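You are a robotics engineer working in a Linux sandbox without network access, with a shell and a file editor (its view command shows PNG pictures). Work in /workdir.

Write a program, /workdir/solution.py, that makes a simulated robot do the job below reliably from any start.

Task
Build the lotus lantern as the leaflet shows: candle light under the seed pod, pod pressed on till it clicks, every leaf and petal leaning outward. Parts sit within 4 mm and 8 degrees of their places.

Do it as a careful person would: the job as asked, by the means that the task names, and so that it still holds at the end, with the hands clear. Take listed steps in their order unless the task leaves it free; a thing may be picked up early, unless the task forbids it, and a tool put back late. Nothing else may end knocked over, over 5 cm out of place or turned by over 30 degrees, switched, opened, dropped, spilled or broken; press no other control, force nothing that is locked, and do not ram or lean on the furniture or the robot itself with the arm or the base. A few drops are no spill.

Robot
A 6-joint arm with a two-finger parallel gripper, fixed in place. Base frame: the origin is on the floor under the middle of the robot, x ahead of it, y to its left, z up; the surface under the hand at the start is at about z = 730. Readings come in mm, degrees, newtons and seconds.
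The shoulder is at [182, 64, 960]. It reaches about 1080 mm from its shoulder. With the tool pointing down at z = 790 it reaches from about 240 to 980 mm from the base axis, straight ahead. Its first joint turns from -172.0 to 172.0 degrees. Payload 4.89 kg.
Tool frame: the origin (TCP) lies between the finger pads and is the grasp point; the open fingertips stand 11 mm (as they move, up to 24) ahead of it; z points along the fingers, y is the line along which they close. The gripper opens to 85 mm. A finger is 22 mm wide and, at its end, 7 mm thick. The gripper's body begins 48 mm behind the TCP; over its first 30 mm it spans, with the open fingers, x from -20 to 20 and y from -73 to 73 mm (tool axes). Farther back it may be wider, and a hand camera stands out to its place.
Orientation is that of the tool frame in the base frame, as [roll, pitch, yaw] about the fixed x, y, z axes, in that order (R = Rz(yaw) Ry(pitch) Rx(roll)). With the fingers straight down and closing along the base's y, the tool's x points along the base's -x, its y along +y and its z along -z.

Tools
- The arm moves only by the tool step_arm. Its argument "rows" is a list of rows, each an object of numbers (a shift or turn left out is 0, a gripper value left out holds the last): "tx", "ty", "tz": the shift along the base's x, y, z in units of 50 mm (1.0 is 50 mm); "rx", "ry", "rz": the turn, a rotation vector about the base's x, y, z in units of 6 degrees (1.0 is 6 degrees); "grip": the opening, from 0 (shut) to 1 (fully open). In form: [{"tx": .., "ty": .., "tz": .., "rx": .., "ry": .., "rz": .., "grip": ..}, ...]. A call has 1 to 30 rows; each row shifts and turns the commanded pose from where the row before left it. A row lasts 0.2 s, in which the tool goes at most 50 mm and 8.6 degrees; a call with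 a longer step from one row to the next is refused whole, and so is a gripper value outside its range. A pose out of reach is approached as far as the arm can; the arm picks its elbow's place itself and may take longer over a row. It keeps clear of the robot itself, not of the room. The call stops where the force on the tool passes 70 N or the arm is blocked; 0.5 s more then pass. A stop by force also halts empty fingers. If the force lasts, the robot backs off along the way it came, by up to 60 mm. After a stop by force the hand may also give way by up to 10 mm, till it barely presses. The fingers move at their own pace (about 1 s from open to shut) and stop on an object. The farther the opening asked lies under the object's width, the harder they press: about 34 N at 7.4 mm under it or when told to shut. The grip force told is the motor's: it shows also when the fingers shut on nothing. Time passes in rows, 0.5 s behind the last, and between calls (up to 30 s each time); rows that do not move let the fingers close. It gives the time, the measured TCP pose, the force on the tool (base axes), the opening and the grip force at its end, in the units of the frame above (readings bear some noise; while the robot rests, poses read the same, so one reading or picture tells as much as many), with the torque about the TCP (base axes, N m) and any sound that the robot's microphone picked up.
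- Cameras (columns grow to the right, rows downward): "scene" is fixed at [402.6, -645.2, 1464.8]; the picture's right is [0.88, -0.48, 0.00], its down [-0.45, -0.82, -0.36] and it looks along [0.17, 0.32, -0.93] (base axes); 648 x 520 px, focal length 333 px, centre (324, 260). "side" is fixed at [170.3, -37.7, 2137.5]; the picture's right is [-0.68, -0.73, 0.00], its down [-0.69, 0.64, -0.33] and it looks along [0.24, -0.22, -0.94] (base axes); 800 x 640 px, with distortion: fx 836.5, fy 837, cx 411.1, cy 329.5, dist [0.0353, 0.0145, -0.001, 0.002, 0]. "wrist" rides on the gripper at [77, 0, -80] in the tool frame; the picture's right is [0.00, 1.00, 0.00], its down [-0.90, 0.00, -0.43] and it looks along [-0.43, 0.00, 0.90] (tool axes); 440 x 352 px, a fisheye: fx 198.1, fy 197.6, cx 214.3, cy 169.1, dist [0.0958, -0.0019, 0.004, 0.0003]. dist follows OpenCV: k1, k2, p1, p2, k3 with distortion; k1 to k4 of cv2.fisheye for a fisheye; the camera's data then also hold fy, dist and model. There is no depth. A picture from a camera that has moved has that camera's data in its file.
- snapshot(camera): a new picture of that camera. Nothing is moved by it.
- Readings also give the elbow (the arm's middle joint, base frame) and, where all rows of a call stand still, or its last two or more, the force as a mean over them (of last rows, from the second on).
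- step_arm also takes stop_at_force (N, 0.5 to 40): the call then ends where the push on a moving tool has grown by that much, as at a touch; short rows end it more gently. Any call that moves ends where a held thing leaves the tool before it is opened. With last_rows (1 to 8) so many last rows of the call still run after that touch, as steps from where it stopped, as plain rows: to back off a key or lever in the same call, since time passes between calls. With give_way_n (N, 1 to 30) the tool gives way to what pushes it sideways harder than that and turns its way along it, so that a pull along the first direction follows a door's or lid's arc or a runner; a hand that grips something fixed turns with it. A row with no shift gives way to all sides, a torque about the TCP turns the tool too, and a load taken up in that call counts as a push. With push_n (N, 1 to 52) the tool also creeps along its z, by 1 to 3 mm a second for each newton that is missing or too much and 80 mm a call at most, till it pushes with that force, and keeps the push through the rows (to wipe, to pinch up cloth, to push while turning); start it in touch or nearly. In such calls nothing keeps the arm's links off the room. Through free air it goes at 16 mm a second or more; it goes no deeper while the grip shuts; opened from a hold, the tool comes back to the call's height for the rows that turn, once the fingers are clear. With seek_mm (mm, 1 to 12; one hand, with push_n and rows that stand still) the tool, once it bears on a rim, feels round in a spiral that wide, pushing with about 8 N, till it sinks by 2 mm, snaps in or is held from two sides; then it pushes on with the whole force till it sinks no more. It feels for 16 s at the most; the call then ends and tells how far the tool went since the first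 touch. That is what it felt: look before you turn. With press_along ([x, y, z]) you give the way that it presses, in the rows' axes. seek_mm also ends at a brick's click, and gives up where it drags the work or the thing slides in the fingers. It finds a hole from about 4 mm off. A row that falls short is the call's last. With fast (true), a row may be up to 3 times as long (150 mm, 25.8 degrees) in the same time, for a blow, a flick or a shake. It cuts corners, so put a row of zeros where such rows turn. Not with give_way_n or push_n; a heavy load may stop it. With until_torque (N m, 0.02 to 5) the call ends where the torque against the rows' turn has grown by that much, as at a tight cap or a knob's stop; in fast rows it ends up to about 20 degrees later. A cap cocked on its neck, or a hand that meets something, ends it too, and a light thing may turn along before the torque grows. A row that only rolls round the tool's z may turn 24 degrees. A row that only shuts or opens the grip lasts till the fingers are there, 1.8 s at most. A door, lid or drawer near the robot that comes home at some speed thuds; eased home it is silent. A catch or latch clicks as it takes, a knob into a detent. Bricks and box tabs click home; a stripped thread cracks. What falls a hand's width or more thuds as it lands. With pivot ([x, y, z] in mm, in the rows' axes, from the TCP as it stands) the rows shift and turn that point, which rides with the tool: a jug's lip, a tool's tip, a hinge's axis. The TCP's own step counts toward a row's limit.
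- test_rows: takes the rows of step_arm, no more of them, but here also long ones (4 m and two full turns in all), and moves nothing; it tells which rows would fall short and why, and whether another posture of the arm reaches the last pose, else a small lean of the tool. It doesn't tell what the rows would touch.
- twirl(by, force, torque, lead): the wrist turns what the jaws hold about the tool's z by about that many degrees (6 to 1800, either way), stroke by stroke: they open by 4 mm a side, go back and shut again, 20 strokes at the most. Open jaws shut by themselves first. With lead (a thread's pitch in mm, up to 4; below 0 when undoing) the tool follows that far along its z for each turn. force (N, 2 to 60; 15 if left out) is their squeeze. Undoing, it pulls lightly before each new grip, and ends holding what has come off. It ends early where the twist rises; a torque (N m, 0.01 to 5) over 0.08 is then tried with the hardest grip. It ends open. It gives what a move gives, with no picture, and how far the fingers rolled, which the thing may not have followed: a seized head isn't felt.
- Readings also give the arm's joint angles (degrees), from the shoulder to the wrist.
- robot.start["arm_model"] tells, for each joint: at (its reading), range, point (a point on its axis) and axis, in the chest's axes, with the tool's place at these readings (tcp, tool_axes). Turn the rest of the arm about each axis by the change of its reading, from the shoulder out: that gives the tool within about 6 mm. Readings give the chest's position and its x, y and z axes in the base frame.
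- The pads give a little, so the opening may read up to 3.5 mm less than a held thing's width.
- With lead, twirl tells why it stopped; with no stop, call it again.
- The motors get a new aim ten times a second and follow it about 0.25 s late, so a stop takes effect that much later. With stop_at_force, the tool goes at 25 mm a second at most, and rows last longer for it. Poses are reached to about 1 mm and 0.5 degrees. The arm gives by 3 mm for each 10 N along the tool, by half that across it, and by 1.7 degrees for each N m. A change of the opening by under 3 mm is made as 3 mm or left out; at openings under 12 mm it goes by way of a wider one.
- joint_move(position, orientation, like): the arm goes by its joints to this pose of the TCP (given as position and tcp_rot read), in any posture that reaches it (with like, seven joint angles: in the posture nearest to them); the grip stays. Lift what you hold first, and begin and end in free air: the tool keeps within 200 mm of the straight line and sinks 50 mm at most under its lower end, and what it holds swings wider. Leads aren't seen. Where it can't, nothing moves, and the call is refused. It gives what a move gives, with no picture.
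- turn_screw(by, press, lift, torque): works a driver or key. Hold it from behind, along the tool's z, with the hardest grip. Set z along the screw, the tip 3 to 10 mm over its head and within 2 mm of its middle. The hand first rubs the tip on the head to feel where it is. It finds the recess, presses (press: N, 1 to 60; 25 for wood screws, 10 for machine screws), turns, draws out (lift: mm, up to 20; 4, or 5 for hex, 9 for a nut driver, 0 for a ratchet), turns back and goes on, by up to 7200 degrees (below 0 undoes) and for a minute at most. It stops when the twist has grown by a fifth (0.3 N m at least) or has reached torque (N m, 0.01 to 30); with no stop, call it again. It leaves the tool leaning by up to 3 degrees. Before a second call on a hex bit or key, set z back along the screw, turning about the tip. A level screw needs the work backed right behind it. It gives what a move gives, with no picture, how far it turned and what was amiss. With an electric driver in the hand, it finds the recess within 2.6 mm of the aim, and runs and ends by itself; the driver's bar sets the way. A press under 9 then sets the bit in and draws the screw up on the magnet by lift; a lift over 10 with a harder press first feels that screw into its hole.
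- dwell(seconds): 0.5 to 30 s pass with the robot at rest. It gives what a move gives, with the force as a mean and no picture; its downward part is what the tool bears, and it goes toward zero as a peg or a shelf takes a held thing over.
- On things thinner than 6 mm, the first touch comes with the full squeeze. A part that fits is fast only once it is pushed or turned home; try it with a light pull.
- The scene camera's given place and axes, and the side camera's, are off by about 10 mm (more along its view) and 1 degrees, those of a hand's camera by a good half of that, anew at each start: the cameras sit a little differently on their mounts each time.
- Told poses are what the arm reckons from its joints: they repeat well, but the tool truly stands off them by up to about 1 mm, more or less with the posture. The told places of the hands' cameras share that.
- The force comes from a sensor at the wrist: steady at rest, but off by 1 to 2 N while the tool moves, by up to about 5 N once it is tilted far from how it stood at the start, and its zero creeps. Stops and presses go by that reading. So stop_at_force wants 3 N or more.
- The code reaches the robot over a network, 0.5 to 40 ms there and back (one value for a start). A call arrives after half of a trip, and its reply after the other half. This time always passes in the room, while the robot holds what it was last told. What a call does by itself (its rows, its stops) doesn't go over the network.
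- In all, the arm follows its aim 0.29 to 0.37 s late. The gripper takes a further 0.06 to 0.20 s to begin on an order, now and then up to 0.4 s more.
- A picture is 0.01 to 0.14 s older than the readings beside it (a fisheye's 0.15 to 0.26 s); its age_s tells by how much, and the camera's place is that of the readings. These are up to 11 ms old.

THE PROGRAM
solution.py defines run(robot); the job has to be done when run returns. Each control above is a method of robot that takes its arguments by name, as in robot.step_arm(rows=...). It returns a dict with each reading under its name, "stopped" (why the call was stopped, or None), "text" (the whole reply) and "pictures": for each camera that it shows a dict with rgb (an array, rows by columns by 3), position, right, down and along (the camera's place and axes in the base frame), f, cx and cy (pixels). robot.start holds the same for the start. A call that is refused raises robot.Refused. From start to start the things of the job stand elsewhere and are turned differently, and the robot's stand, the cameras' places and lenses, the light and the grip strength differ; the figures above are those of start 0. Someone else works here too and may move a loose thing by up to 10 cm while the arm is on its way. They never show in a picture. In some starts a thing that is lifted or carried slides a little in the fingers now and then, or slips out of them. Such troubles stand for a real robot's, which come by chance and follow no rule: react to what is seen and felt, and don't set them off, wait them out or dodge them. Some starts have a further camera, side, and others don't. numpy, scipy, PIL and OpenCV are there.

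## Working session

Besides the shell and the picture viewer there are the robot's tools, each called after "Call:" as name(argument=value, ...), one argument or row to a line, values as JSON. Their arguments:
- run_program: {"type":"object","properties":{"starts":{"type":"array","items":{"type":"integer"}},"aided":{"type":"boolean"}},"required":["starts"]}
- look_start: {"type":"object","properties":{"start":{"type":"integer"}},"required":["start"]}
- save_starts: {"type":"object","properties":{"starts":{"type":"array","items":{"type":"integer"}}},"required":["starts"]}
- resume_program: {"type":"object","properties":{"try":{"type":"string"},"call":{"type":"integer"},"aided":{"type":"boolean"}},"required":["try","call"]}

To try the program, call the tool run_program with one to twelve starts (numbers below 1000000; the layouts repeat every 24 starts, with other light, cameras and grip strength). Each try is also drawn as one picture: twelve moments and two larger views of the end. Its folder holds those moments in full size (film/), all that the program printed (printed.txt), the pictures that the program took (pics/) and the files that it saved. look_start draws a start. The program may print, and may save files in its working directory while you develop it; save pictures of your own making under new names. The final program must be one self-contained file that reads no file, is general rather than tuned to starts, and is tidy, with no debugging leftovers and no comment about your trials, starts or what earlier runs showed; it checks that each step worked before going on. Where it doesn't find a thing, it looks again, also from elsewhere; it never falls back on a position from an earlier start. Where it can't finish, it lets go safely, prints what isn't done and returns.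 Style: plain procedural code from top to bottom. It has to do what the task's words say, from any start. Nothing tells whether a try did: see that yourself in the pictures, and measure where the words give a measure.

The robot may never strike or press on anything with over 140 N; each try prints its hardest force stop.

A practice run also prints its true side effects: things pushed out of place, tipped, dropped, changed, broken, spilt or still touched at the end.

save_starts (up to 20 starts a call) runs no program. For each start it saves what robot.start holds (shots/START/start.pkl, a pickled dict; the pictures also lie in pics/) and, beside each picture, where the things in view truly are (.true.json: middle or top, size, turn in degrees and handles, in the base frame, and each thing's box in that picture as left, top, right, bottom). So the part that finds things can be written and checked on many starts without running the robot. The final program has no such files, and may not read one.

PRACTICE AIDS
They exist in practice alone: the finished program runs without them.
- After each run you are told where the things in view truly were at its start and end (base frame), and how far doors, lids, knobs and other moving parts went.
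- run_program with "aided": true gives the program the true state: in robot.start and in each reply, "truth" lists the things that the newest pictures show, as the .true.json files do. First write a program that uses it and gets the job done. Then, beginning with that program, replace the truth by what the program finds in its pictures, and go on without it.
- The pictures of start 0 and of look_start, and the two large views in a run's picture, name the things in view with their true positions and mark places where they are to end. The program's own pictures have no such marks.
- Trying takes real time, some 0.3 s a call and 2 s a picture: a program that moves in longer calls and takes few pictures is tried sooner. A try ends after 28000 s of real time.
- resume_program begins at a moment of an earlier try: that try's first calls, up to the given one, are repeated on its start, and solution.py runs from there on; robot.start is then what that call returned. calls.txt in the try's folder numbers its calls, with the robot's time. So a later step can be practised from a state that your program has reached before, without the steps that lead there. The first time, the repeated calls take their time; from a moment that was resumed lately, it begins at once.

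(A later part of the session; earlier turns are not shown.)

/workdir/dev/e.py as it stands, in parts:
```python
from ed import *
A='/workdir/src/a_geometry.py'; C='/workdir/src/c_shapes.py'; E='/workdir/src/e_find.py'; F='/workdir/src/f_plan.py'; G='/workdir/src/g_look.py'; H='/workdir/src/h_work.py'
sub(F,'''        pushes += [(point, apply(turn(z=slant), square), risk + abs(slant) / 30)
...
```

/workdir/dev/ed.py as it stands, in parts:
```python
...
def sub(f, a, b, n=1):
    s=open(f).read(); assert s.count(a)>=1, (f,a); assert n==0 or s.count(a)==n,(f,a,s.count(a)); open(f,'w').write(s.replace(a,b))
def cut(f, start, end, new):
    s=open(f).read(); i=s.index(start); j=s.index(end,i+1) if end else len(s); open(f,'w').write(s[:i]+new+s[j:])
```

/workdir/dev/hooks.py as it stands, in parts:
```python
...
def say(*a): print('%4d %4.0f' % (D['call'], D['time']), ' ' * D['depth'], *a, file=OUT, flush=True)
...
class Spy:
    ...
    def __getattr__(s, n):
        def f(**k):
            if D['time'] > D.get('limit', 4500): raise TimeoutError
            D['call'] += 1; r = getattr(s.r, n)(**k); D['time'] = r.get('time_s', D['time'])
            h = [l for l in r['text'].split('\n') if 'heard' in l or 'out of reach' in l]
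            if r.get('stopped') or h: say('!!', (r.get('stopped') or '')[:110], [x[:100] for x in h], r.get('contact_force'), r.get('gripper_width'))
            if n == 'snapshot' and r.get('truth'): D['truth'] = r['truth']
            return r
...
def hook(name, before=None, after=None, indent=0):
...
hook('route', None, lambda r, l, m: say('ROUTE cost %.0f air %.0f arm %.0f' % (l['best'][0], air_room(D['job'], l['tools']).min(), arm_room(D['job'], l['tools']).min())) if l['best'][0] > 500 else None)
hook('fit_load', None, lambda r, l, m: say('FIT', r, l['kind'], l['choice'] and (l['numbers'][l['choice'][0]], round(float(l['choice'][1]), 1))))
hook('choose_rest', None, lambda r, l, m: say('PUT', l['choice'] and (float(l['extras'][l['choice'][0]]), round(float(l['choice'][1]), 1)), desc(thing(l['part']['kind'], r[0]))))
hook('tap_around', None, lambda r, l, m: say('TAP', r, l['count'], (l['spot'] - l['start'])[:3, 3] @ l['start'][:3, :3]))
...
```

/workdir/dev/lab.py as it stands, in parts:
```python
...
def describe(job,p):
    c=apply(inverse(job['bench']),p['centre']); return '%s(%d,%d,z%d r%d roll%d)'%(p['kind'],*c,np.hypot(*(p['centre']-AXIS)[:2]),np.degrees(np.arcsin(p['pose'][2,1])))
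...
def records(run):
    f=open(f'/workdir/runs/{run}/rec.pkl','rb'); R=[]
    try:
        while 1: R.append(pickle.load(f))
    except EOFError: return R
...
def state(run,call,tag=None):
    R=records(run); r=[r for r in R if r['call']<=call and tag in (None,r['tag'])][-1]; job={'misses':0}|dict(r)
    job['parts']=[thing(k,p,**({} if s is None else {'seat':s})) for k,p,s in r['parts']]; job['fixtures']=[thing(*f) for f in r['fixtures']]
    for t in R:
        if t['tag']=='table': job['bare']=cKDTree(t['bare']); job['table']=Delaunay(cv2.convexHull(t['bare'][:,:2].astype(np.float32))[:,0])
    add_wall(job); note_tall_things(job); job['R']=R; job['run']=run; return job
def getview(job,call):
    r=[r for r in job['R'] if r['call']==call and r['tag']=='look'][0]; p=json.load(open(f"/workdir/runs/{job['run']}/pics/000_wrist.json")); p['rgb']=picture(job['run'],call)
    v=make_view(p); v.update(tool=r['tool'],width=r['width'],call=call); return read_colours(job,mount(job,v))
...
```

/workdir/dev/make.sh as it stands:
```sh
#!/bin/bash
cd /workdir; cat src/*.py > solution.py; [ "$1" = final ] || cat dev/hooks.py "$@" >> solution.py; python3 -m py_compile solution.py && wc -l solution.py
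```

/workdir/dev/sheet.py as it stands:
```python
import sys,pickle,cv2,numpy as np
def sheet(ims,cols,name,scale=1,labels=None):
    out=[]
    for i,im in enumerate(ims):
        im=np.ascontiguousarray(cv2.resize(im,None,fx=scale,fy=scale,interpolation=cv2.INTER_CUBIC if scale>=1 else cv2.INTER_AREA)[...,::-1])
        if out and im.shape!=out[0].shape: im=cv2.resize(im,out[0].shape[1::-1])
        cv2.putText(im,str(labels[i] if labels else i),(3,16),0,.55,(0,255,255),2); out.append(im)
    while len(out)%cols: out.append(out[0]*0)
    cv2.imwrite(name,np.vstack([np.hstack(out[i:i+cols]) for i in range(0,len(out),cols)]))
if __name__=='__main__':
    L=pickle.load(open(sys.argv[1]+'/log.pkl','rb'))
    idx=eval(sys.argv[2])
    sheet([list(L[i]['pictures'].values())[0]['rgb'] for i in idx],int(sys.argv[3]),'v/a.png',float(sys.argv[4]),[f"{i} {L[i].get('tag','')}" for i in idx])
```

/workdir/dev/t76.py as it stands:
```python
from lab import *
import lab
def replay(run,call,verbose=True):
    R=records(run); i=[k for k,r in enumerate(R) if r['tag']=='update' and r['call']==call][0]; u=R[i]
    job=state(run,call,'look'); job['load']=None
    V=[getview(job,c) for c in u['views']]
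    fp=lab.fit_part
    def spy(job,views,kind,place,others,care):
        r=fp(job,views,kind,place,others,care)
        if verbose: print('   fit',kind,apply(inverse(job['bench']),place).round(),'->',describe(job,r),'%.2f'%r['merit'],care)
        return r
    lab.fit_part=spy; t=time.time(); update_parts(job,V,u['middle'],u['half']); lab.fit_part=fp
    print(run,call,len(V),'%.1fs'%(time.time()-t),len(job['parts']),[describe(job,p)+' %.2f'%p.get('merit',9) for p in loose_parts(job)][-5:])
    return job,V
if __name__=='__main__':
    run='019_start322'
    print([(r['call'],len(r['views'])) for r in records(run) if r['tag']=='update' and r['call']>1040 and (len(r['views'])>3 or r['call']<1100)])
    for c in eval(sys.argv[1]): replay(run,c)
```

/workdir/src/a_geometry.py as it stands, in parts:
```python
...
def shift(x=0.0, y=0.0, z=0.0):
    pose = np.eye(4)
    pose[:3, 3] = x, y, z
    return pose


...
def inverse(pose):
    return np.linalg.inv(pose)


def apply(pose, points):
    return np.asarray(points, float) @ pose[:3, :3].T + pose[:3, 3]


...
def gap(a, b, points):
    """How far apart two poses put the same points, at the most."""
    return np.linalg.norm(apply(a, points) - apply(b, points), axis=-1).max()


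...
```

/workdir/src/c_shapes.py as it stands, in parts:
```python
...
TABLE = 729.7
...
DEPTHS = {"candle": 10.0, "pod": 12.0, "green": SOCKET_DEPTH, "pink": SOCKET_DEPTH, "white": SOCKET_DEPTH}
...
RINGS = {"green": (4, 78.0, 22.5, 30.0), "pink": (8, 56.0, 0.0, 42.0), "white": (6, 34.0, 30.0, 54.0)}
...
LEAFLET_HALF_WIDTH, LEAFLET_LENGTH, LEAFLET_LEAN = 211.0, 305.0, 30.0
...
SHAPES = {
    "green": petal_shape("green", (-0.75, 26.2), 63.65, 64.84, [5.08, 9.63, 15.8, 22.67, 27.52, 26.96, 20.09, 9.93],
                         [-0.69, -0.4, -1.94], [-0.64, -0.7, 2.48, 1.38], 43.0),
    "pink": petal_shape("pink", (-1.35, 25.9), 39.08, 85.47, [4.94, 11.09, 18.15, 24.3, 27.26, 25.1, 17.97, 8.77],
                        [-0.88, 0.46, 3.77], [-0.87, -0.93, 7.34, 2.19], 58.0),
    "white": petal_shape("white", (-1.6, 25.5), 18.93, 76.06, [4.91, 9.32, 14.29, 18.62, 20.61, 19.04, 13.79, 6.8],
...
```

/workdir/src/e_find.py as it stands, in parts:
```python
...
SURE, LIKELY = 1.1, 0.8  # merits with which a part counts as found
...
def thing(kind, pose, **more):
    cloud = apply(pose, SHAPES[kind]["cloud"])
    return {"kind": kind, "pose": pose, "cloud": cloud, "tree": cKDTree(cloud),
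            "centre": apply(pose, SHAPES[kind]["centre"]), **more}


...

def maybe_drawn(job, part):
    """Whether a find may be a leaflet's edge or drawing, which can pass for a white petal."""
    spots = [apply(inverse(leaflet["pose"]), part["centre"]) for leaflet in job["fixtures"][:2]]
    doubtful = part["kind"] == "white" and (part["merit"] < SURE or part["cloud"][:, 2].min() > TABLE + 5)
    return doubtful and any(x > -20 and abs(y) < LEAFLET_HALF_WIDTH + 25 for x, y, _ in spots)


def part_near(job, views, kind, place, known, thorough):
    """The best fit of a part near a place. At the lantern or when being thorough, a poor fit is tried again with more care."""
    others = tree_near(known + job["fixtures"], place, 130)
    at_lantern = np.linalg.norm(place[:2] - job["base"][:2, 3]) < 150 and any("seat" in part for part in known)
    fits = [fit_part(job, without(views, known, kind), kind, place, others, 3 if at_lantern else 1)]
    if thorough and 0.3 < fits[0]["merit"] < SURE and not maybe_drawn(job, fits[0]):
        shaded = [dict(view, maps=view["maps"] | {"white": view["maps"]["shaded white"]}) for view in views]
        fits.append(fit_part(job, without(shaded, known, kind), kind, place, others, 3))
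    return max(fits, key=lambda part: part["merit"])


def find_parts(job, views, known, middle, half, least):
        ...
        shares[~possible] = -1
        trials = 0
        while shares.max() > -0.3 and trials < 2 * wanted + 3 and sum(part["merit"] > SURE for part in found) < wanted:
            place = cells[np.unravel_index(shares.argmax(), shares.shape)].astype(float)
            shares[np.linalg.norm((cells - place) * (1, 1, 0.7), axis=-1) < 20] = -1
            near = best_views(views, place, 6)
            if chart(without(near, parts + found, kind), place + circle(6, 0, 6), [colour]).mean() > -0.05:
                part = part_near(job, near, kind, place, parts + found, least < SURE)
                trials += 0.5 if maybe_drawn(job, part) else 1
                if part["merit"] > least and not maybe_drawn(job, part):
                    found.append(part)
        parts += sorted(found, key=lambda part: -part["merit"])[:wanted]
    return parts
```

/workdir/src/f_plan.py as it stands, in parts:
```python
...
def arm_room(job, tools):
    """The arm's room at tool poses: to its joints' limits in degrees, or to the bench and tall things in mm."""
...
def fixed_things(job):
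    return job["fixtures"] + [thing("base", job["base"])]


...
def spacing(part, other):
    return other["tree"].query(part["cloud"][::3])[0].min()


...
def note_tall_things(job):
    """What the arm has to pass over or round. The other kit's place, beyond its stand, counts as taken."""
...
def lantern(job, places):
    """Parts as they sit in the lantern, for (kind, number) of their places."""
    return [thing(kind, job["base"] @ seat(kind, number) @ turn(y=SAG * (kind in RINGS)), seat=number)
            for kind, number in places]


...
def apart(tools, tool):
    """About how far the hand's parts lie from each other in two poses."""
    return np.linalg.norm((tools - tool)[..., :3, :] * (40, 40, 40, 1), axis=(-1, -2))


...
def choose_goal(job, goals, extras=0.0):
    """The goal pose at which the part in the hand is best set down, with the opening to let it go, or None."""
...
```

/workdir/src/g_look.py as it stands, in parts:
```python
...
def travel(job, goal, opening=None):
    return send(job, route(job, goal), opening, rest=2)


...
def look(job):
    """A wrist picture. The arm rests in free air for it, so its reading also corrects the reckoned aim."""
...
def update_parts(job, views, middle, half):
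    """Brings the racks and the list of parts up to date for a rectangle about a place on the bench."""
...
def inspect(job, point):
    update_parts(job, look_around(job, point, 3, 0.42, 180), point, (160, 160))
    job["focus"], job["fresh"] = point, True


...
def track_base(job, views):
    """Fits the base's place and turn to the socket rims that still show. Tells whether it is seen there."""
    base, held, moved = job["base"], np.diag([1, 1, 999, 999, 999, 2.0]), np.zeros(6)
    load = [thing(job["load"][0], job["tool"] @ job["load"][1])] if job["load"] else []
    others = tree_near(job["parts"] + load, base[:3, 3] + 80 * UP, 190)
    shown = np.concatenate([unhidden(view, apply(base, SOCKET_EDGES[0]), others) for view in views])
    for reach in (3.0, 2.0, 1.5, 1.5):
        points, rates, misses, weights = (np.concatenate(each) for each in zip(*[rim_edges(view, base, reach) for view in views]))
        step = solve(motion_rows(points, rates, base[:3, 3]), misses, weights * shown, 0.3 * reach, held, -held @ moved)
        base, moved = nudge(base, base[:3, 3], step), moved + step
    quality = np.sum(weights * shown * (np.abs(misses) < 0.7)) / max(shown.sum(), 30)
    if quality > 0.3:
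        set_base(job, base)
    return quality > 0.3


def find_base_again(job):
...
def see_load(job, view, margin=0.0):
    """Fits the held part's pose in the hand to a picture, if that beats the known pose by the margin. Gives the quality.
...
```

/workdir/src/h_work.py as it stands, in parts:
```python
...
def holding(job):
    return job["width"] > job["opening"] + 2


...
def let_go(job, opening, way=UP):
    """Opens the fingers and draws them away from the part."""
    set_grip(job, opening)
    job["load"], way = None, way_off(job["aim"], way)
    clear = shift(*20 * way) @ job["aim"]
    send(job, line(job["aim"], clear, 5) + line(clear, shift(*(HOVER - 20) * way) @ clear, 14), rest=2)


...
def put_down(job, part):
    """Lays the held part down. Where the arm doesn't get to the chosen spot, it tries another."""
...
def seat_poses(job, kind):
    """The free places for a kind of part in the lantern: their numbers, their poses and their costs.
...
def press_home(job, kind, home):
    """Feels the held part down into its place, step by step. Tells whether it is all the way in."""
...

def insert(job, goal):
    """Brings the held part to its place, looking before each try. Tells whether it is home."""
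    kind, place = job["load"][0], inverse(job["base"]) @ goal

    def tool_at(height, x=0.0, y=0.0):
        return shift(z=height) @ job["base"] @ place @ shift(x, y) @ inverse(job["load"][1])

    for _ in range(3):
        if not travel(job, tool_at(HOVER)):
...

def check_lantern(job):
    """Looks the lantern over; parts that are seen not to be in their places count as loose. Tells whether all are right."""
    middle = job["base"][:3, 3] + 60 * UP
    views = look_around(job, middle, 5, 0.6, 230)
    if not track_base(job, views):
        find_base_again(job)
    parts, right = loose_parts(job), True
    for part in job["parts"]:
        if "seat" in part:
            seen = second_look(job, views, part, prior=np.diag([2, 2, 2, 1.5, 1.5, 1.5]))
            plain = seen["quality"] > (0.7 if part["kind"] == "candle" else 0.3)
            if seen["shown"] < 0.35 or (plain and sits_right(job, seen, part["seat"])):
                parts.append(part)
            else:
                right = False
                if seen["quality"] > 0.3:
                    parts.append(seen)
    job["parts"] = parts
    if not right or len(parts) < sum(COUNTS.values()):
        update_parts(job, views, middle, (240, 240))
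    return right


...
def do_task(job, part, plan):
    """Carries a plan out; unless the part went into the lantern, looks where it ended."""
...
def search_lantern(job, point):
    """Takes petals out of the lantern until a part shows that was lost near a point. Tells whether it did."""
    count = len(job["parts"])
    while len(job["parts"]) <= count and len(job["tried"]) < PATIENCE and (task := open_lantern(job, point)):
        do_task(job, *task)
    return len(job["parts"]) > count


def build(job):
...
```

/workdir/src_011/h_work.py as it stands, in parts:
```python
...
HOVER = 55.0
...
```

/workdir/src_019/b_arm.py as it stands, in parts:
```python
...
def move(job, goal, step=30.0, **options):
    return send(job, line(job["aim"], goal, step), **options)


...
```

```bash
cd /workdir/dev; python3 - <<'E'
from ed import *
f='/workdir/src/e_find.py'
cut(f,'def maybe_drawn','def part_near','''def illusory(job, part, known):
    """Whether a find may be a leaflet's edge or drawing, which can pass for a white petal, or is faint and rests on nothing."""
    faint, aloft = part["merit"] < SURE, part["cloud"][:, 2].min() - TABLE
    spots = [apply(inverse(leaflet["pose"]), part["centre"]) for leaflet in job["fixtures"][:2]]
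    if part["kind"] == "white" and any(x > -20 and abs(y) < LEAFLET_HALF_WIDTH + 25 for x, y, _ in spots):
        return faint or aloft > 5
    return faint and aloft > 15 and all(spacing(part, other) > 15 for other in known + fixed_things(job))


''')
sub(f,'not maybe_drawn(job, fits[0]):','not illusory(job, fits[0], known):')
sub(f,'''                trials += 0.5 if maybe_drawn(job, part) else 1
                if part["merit"] > least and not maybe_drawn(job, part):
''','''                real = not illusory(job, part, parts + found)
                trials += 1 if real else 0.5
                if real and part["merit"] > least:
''')
E
python3 t76.py "[1085,2521]" | cut -c1-220 | grep -v "  fit white .* 1$"; ls; grep -l find_parts *.py
```

```text
[(1043, 3), (1061, 3), (1085, 12), (1095, 5), (1164, 5), (1265, 12), (1275, 5), (1305, 5), (1335, 5), (1365, 5), (1395, 5), (1425, 5), (1455, 5), (1485, 5), (1515, 5), (1545, 5), (1576, 5), (1606, 5), (1636, 5), (1666, 5
   fit white [  28. -212.   28.] -> white(45,-216,z16 r861 roll46) 0.94 3
   fit white [286. 394.  50.] -> white(284,419,z32 r907 roll4) 0.63 3
   fit white [184. 412.  88.] -> white(178,414,z71 r800 roll36) 0.89 3
   fit white [244. 382.  72.] -> white(239,392,z61 r859 roll29) 0.59 3
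   fit white [ 178. -122.   72.] -> white(173,-140,z45 r921 roll-35) 0.84 3
019_start322 1085 12 10.6s 20 ['white(-218,-53,z6 r555 roll-1) 1.56', 'white(-230,175,z6 r417 roll0) 1.64', 'white(-272,40,z5 r452 roll-1) 1.61', 'white(45,-216,z16 r861 roll46) 0.94']
   fit white [  28. -212.   28.] -> white(44,-217,z16 r861 roll46) 0.90 3
   fit white [184. 412.  88.] -> white(179,416,z70 r802 roll34) 0.91 3
   fit white [256. 388.  72.] -> white(248,401,z36 r869 roll-21) 0.78 3
   fit white [160. 406.  88.] -> white(183,416,z65 r806 roll-17) 0.72 3
   fit white [238. 376.  72.] -> white(246,397,z57 r867 roll40) 0.65 3
019_start322 2521 12 11.8s 20 ['white(44,-217,z16 r861 roll46) 0.90']
base.py
body.pkl
brief.py
cal.pkl
drop.py
drops.py
e.py
e1.py
e10.py
e2.py
e3.py
e4.py
e5.py
e6.py
e7.py
e8.py
e9.py
ed.py
fitlib.py
fix.pkl
hand.py
hooks.py
lab.py
make.sh
mask85.npy
models0.pkl
par.sh
parts0.pkl
parts1.pkl
parts10.pkl
parts11.pkl
parts12.pkl
parts13.pkl
parts14.pkl
parts15.pkl
parts16.pkl
parts17.pkl
parts18.pkl
parts19.pkl
parts2.pkl
parts20.pkl
parts21.pkl
parts22.pkl
parts23.pkl
parts3.pkl
parts4.pkl
parts5.pkl
parts6.pkl
parts7.pkl
parts8.pkl
parts9.pkl
pdrag.py
postures.npy
probe.py
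seq.py
sheet.py
show.py
t1.py
t10.py
t11.py
t12.py
t13.py
t14.py
t15.py
t16.py
t17.py
t18.py
t19.py
t2.py
t20.py
t21.py
t22.py
t23.py
t24.py
t25.py
t26.py
t27.py
t28.py
t29.py
t3.py
t30.py
t31.py
t32.py
t33.py
t34.py
t35.py
t36.pkl
t36.py
t37.py
t38.py
t39.py
t4.py
t40.pkl
t40.py
t41.py
t42.py
t43.py
t44.py
t45.py
t46.py
t47.py
t48.py
t49.py
t5.py
t50.py
t51.py
t52.py
t53.py
t54.py
t55.py
t56.py
t57.py
t58.py
t59.py
t6.py
t60.py
t61.py
t62.py
t63.py
t64.py
t65.py
t66.py
t67.py
t68.py
t69.py
t7.py
t70.py
t71.py
t72.py
t73.py
t74.py
t75.py
t76.py
t77.py
t78.py
t79.py
t8.py
t9.py
takes.pkl
world0.pkl
world1.pkl
world10.pkl
world11.pkl
world12.pkl
world13.pkl
world14.pkl
world15.pkl
world16.pkl
world17.pkl
world18.pkl
world19.pkl
world2.pkl
world20.pkl
world21.pkl
world22.pkl
world23.pkl
world3.pkl
world4.pkl
world5.pkl
world6.pkl
world7.pkl
world8.pkl
world9.pkl
xcommon.py
t14.py
```

```bash
cd /workdir/dev; cat > t80.py <<'E'
from lab import *
import re
for run in sys.argv[1:]:
    R=records(run); L=open(f'/workdir/runs/{run}/out.txt').read().split('\n')
    calls=[int(l.split()[0]) for l in L if ' parts ' in l and 'new' in l]
    if len(calls)>22: calls=calls[:22]
    bad=0; T=time.time()
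    for call in calls:
        us=[r for r in R if r['tag']=='update' and r['call']==call]; u=us[0]
        job=state(run,call,'look'); job['load']=None
        if len(job['fixtures'])<7: 
            j2=state(run,call,'update'); job['fixtures']=j2['fixtures']; job['eye']=j2['eye']; job['base']=j2['base']
        V=[getview(job,c) for c in u['views']]
        if len(V)==5: continue
        update_parts(job,V,u['middle'],u['half'])
        old=[thing(k,p) for k,p,s in u['parts']]
        far=lambda A,B:[p for p in A if not any(q['kind']==p['kind'] and gap(q['pose'],p['pose'],[(0,0,0),SHAPES[p['kind']]['centre']])<7 for q in B)]
        a,b=far(job['parts'],old),far(old,job['parts'])
        if a or b: print(run,call,len(V),'now',[describe(job,p)+'%.2f'%p.get('merit',9) for p in a],'before',[describe(job,p) for p in b],flush=True)
    print(run,len(calls),'%.0fs'%(time.time()-T),flush=True)
E
(python3 t80.py 019_start313 019_start314 019_start315 019_start316 019_start332 > /tmp/a.txt 2>&1 &  python3 t80.py 019_start317 019_start320 019_start321 019_start322 019_start323 > /tmp/b.txt 2>&1; wait); cat /tmp/a.txt /tmp/b.txt | cut -c1-250
```

```text
019_start313 5 11s
019_start314 5 38s
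019_start315 12 10s
019_start316 3 14s
019_start332 11 8s
019_start317 6 12s
019_start320 1 9s
019_start321 15 21s
019_start322 1061 3 now ['white(45,-216,z16 r861 roll48)1.26'] before []
019_start322 1864 3 now ['white(44,-217,z17 r860 roll56)0.97'] before ['white(26,-224,z39 r851 roll12)']
019_start322 2463 3 now ['white(44,-216,z17 r860 roll48)1.14'] before []
019_start322 2642 3 now [] before ['white(-404,333,z47 r213 roll-12)']
019_start322 22 30s
019_start323 2 13s
```

```bash
cd /workdir/dev; python3 - <<'E'
from ed import *
h='/workdir/src/h_work.py'
cut(h,'def insert(job, goal):','def check_lantern','''def tool_over(job, place, height):
    """The tool's pose that has the held part at a height over a place in the lantern."""
    return shift(z=height) @ job["base"] @ place @ inverse(job["load"][1])


def bring_over(job, kind):
    """Brings the held part over the best free place; chooses anew if it has slid in the fingers or the base has moved.

    Gives the place's number, its pose in the lantern and the opening to let go there, or None.
    """
    for attempt in range(4):
        numbers, goals, costs = seat_poses(job, kind)
        choice = choose_goal(job, goals, costs)
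        if not choice:
            return None
        place = inverse(job["base"]) @ goals[choice[0]]
        if not travel(job, tool_over(job, place, HOVER)):
            break
        view = look(job)
        if see_load(job, view, 0.22) < 0.3 and kind in RINGS:
            break
        if not (track_base(job, [view]) or attempt or find_base_again(job)):
            break
        if apart(job["aim"], tool_over(job, place, HOVER)) < 14:
            return numbers[choice[0]], place, choice[1]
    job["tried"].append(tool_over(job, place, 0))
    return None


def insert(job, kind, place):
    """Lowers the held part into its place, looking before each try. Tells whether it is home."""
    height = DEPTHS[kind] + 7
    for x, y in SEARCH if kind in RINGS else SEARCH[:1]:
        over = tool_over(job, place, height)
        if arm_room(job, over) < 0 or not move(job, over, 10, rest=2):
            break
        view = look(job)
        if kind in RINGS:
            see_load(job, view, 0.36 if kind == "white" else 0.15)
        track_base(job, [view])
        if apart(over, tool_over(job, place, height)) > 22:
            break
        if press_home(job, kind, tool_over(job, place @ shift(x, y), 0)):
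            return True
        if not holding(job):
            break
        move(job, shift(z=over[2, 3] - job["aim"][2, 3]) @ job["aim"], 4)
    job["tried"].append(tool_over(job, place, 0))
    move(job, shift(z=40) @ job["aim"], 8)
    return False


def fit_load(job, part):
    """Puts the held part in a free place of the lantern, or else back on the bench. Tells whether it is in."""
    kind = part["kind"]
    number, place, opening = bring_over(job, kind) or (None, None, None)
    if number is not None and insert(job, kind, place):
        let_go(job, opening)
        job["parts"] += lantern(job, [(kind, number)])
        note_tall_things(job)
        return True
    if holding(job):
        put_down(job, part)
    job["load"] = None
    return False


''')
sub(h,'''        do_task(job, *task)
    return len(job["parts"]) > count''','''        do_task(job, *task)
        if len(job["parts"]) > count:
            inspect(job, min(job["parts"], key=lambda part: part.get("merit", np.inf))["centre"])
    return len(job["parts"]) > count''')
sub('/workdir/src/g_look.py','max(shown.sum(), 30)','max(shown.sum(), 22)')
sub('hooks.py',"l['choice'] and (l['numbers'][l['choice'][0]], round(float(l['choice'][1]), 1))","l['number'], l['opening'] and round(float(l['opening']), 1)")
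sub('hooks.py',"hook('choose_rest'","hook('bring_over', None, lambda r, l, m: say('BRING', r is not None, l['attempt']) if l['attempt'] or r is None else None)\nhook('choose_rest'")
sub('hooks.py',"D.get('limit', 4500)","D.get('limit', 5200)")
E
cat t20.py; (python3 t20.py "[0,1,2,3,4,5,6,7,8,9,10,11]" > /tmp/a.txt 2>&1 & python3 t20.py "[12,13,14,15,16,17,18,19,20,21,22,23]" > /tmp/b.txt 2>&1; wait); cat /tmp/a.txt /tmp/b.txt | cut -c1-330
```

```text
from lab import *
# dry run of the task order: every plan is taken to work
def settle(job,k,pose):
    c=apply(pose,SHAPES[k]['centre']); g=about(c,turn(z=heading(c-pose[:3,3])))@resting_poses(k,[np.r_[c[:2],TABLE]],SHAPES[k]['rest'])[0]
    return g if tree_near(everything(job),c,150).query(apply(g,SHAPES[k]['cloud']))[0].min()>4 else pose
for n in eval(sys.argv[1]):
    job=world(n); s=[]; t=time.time(); job['load']=None
    for it in range(70):
        steps=[k for k in COUNTS if free_seats(job,k)]
        if not steps: break
        task=next_task(job,steps[0])
        if not task: s.append('STUCK '+str([describe(job,p) for p in loose_parts(job) if p['kind']==steps[0]])); break
        p,pl=task
        if len(sys.argv)>2 and it>=int(sys.argv[2]): exec(open('dev/probe.py').read())
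        job['parts']=[q for q in job['parts'] if q is not p]; note_tall_things(job); k=p['kind']
        job['pushes']=(job['pushes']+1)*(pl['purpose']=='push')
        if pl['purpose']=='push': job['parts'].append(thing(k,settle(job,k,pl['end']))); job['tried']+=[pl['tool'],p['pose']]; s.append(k[:2]+('DRAG%d' if pl['on top'] else 'PUSH%d')%len(pl['path']))
        else:
            job['load']=(k,pl['held']); job['tool']=pl['tool']; job['width']=pl['width']
            if pl['purpose']=='fit':
                N,G,C=seat_poses(job,k); c=choose_goal(job,G,C); job['parts']+=lantern(job,[(k,N[c[0]])]); s.append(('.' if pl['cost']<6 else '.%.0f'%pl['cost'])+'*'*int(k in RINGS and C[c[0]]<.9 and G[c[0],:3,0]@(AXIS-job['base'][:3,3])>0))
            else:
                for G,e in handy_poses(job,p):
                    c=choose_goal(job,G,e)
                    if c: break
                g=G[c[0]]
                if k in RINGS and g[2,:3]@SHAPES[k]['rest'][2,:3]<.98: g=resting_poses(k,[np.r_[apply(g,SHAPES[k]['centre'])[:2],TABLE]],SHAPES[k]['rest'])[c[0]%12]
                job['parts'].append(thing(k,g)); job['tried'].append(pl['tool']); s.append(k[:2]+'%.0f'%pl['cost'])
            job['load']=None
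        job['focus']=job['parts'][-1]['centre'] if pl['purpose']!='fit' else p['centre']; note_tall_things(job)
    print(n,'t%d'%(time.time()-t),' '.join(s),flush=True)
0 t13 . . pi2 pi4 whPUSH8 wh5 wh2 . . . . . .* . . . . . . .* . . wh4 . . wh5 .
1 t16 . . pi2 wh1 pi2 wh2 wh2 piPUSH8 pi2 . . . wh1 . .* . . pi2 . . . pi2 . . .* . .7 . . .
2 t20 . . pi1 pi1 wh2 gr3 pi1 wh2 pi6 whDRAG19 . . . . .* . pi2 . . . . pi5 . . . . . wh2 .* . .6
3 t29 . . wh2 wh2 wh5 gr1 pi2 piPUSH13 pi2 grPUSH13 gr5 . . gr1 . . .* . . . . . . . .* . . . . .
4 t22 . . pi2 gr3 . . . gr2 . . . . .* . . . pi2 . wh2 .* wh1 wh1 . . wh1 . . whDRAG19 wh2 .
5 t15 . . wh2 pi1 pi1 whPUSH13 gr1 . . gr4 . . .* . pi5 . . .* . . . wh2 .* . . wh2 . wh2 . .6
6 t13 . . pi4 pi1 wh2 wh1 wh2 whDRAG13 wh1 . . . wh1 . .* . . .* . . . . .* . . . . .
7 t22 . . pi1 pi1 wh5 wh3 wh2 gr2 gr6 pi2 piPUSH13 piPUSH13 pi1 . . . . .* . . . .6 . . pi1 . .* . . wh2 . . wh2 .
8 t13 . . wh2 wh2 gr1 gr5 . . . . .* pi2 . . pi4 . . . . . wh4 .* .7 wh4 . . . .
9 t17 . . wh2 wh2 gr4 wh4 pi2 piPUSH8 pi2 . . gr1 . gr4 . .* . . . pi2 . . pi4 . . wh1 .* . . . . STUCK []
10 t24 . . wh2 wh3 gr4 gr5 wh3 wh2 pi4 piPUSH13 pi3 . . . . .* pi2 . . pi1 . . . . pi3 . .* . . . . wh2 .
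11 t22 . . pi1 wh4 pi1 wh3 wh2 . . . gr2 . pi3 .* . . .* pi2 . pi3 . . . wh2 .* . . wh2 . . .
12 t26 . . pi3 pi1 wh2 wh2 wh2 wh2 piPUSH8 pi1 whDRAG19 whPUSH13 wh4 . gr3 .6 . . .* . . . . pi4 . . . .* . . . . wh3 .
13 t20 . . pi2 wh2 wh2 gr2 wh5 pi2 piPUSH13 pi2 piPUSH19 pi2 . gr2 . . . .* . pi2 . pi2 .* . . pi2 . . .* . . . . .
14 t16 . . pi3 pi4 wh2 wh5 pi1 . . . gr4 . .* . . pi3 .* . . . . .7* wh3 . . . .6 .
15 t12 . . pi4 wh6 wh2 wh2 pi1 gr3 . . . . .* . . . pi5 . . . pi1 . .* wh3 . . . . .
16 t18 . . wh2 wh5 wh3 gr3 whDRAG19 wh1 . . . . .* . . . . .* . pi1 . .* . . . wh2 . whDRAG19 wh1 .
17 t25 . . pi2 wh2 wh1 pi1 wh7 . . . . .* . . pi2 . pi4 . . . pi1 . wh2 .* . . wh2 . . wh2 .
18 t19 . . wh3 wh2 wh2 gr2 whPUSH13 wh2 grPUSH19 . gr3 . . gr1 . .* . . . pi4 . . . . .* . . . . wh2 .
19 t19 . . pi5 wh2 wh2 wh4 wh2 grDRAG19 gr4 . . . . .* . . . . pi3 . . . wh5 . .* . . . .
20 t34 . . pi2 wh2 gr1 pi1 pi3 pi6 pi1 piPUSH19 whPUSH8 whDRAG13 wh5 . . . . .* . . . . pi2 . pi3 . . wh2 .* . wh2 . . . whDRAG19 wh2 .
21 t44 . . pi6 wh1 wh5 wh3 wh2 wh3 gr7 piPUSH5 pi5 . . . . .* . pi2 . . . . piPUSH19 . piPUSH19 . wh2 .* . . . . .
22 t28 . . pi1 wh6 wh2 wh5 gr1 . . . gr1 . . . . . .* .7 . pi5 . .* . . . . whDRAG19 .
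23 t21 . . pi2 pi1 wh6 gr5 gr3 . . . . .* . . .* . pi4 . . pi1 . wh2 .* . wh4 . . . whPUSH19 .
```

```bash
cd /workdir; dev/make.sh; rm -rf src_021; cp -r src src_021; df -h /workdir | tail -1
```

```text
2244 solution.py
/dev/vda        252G  7.6G   74G  10% /
```

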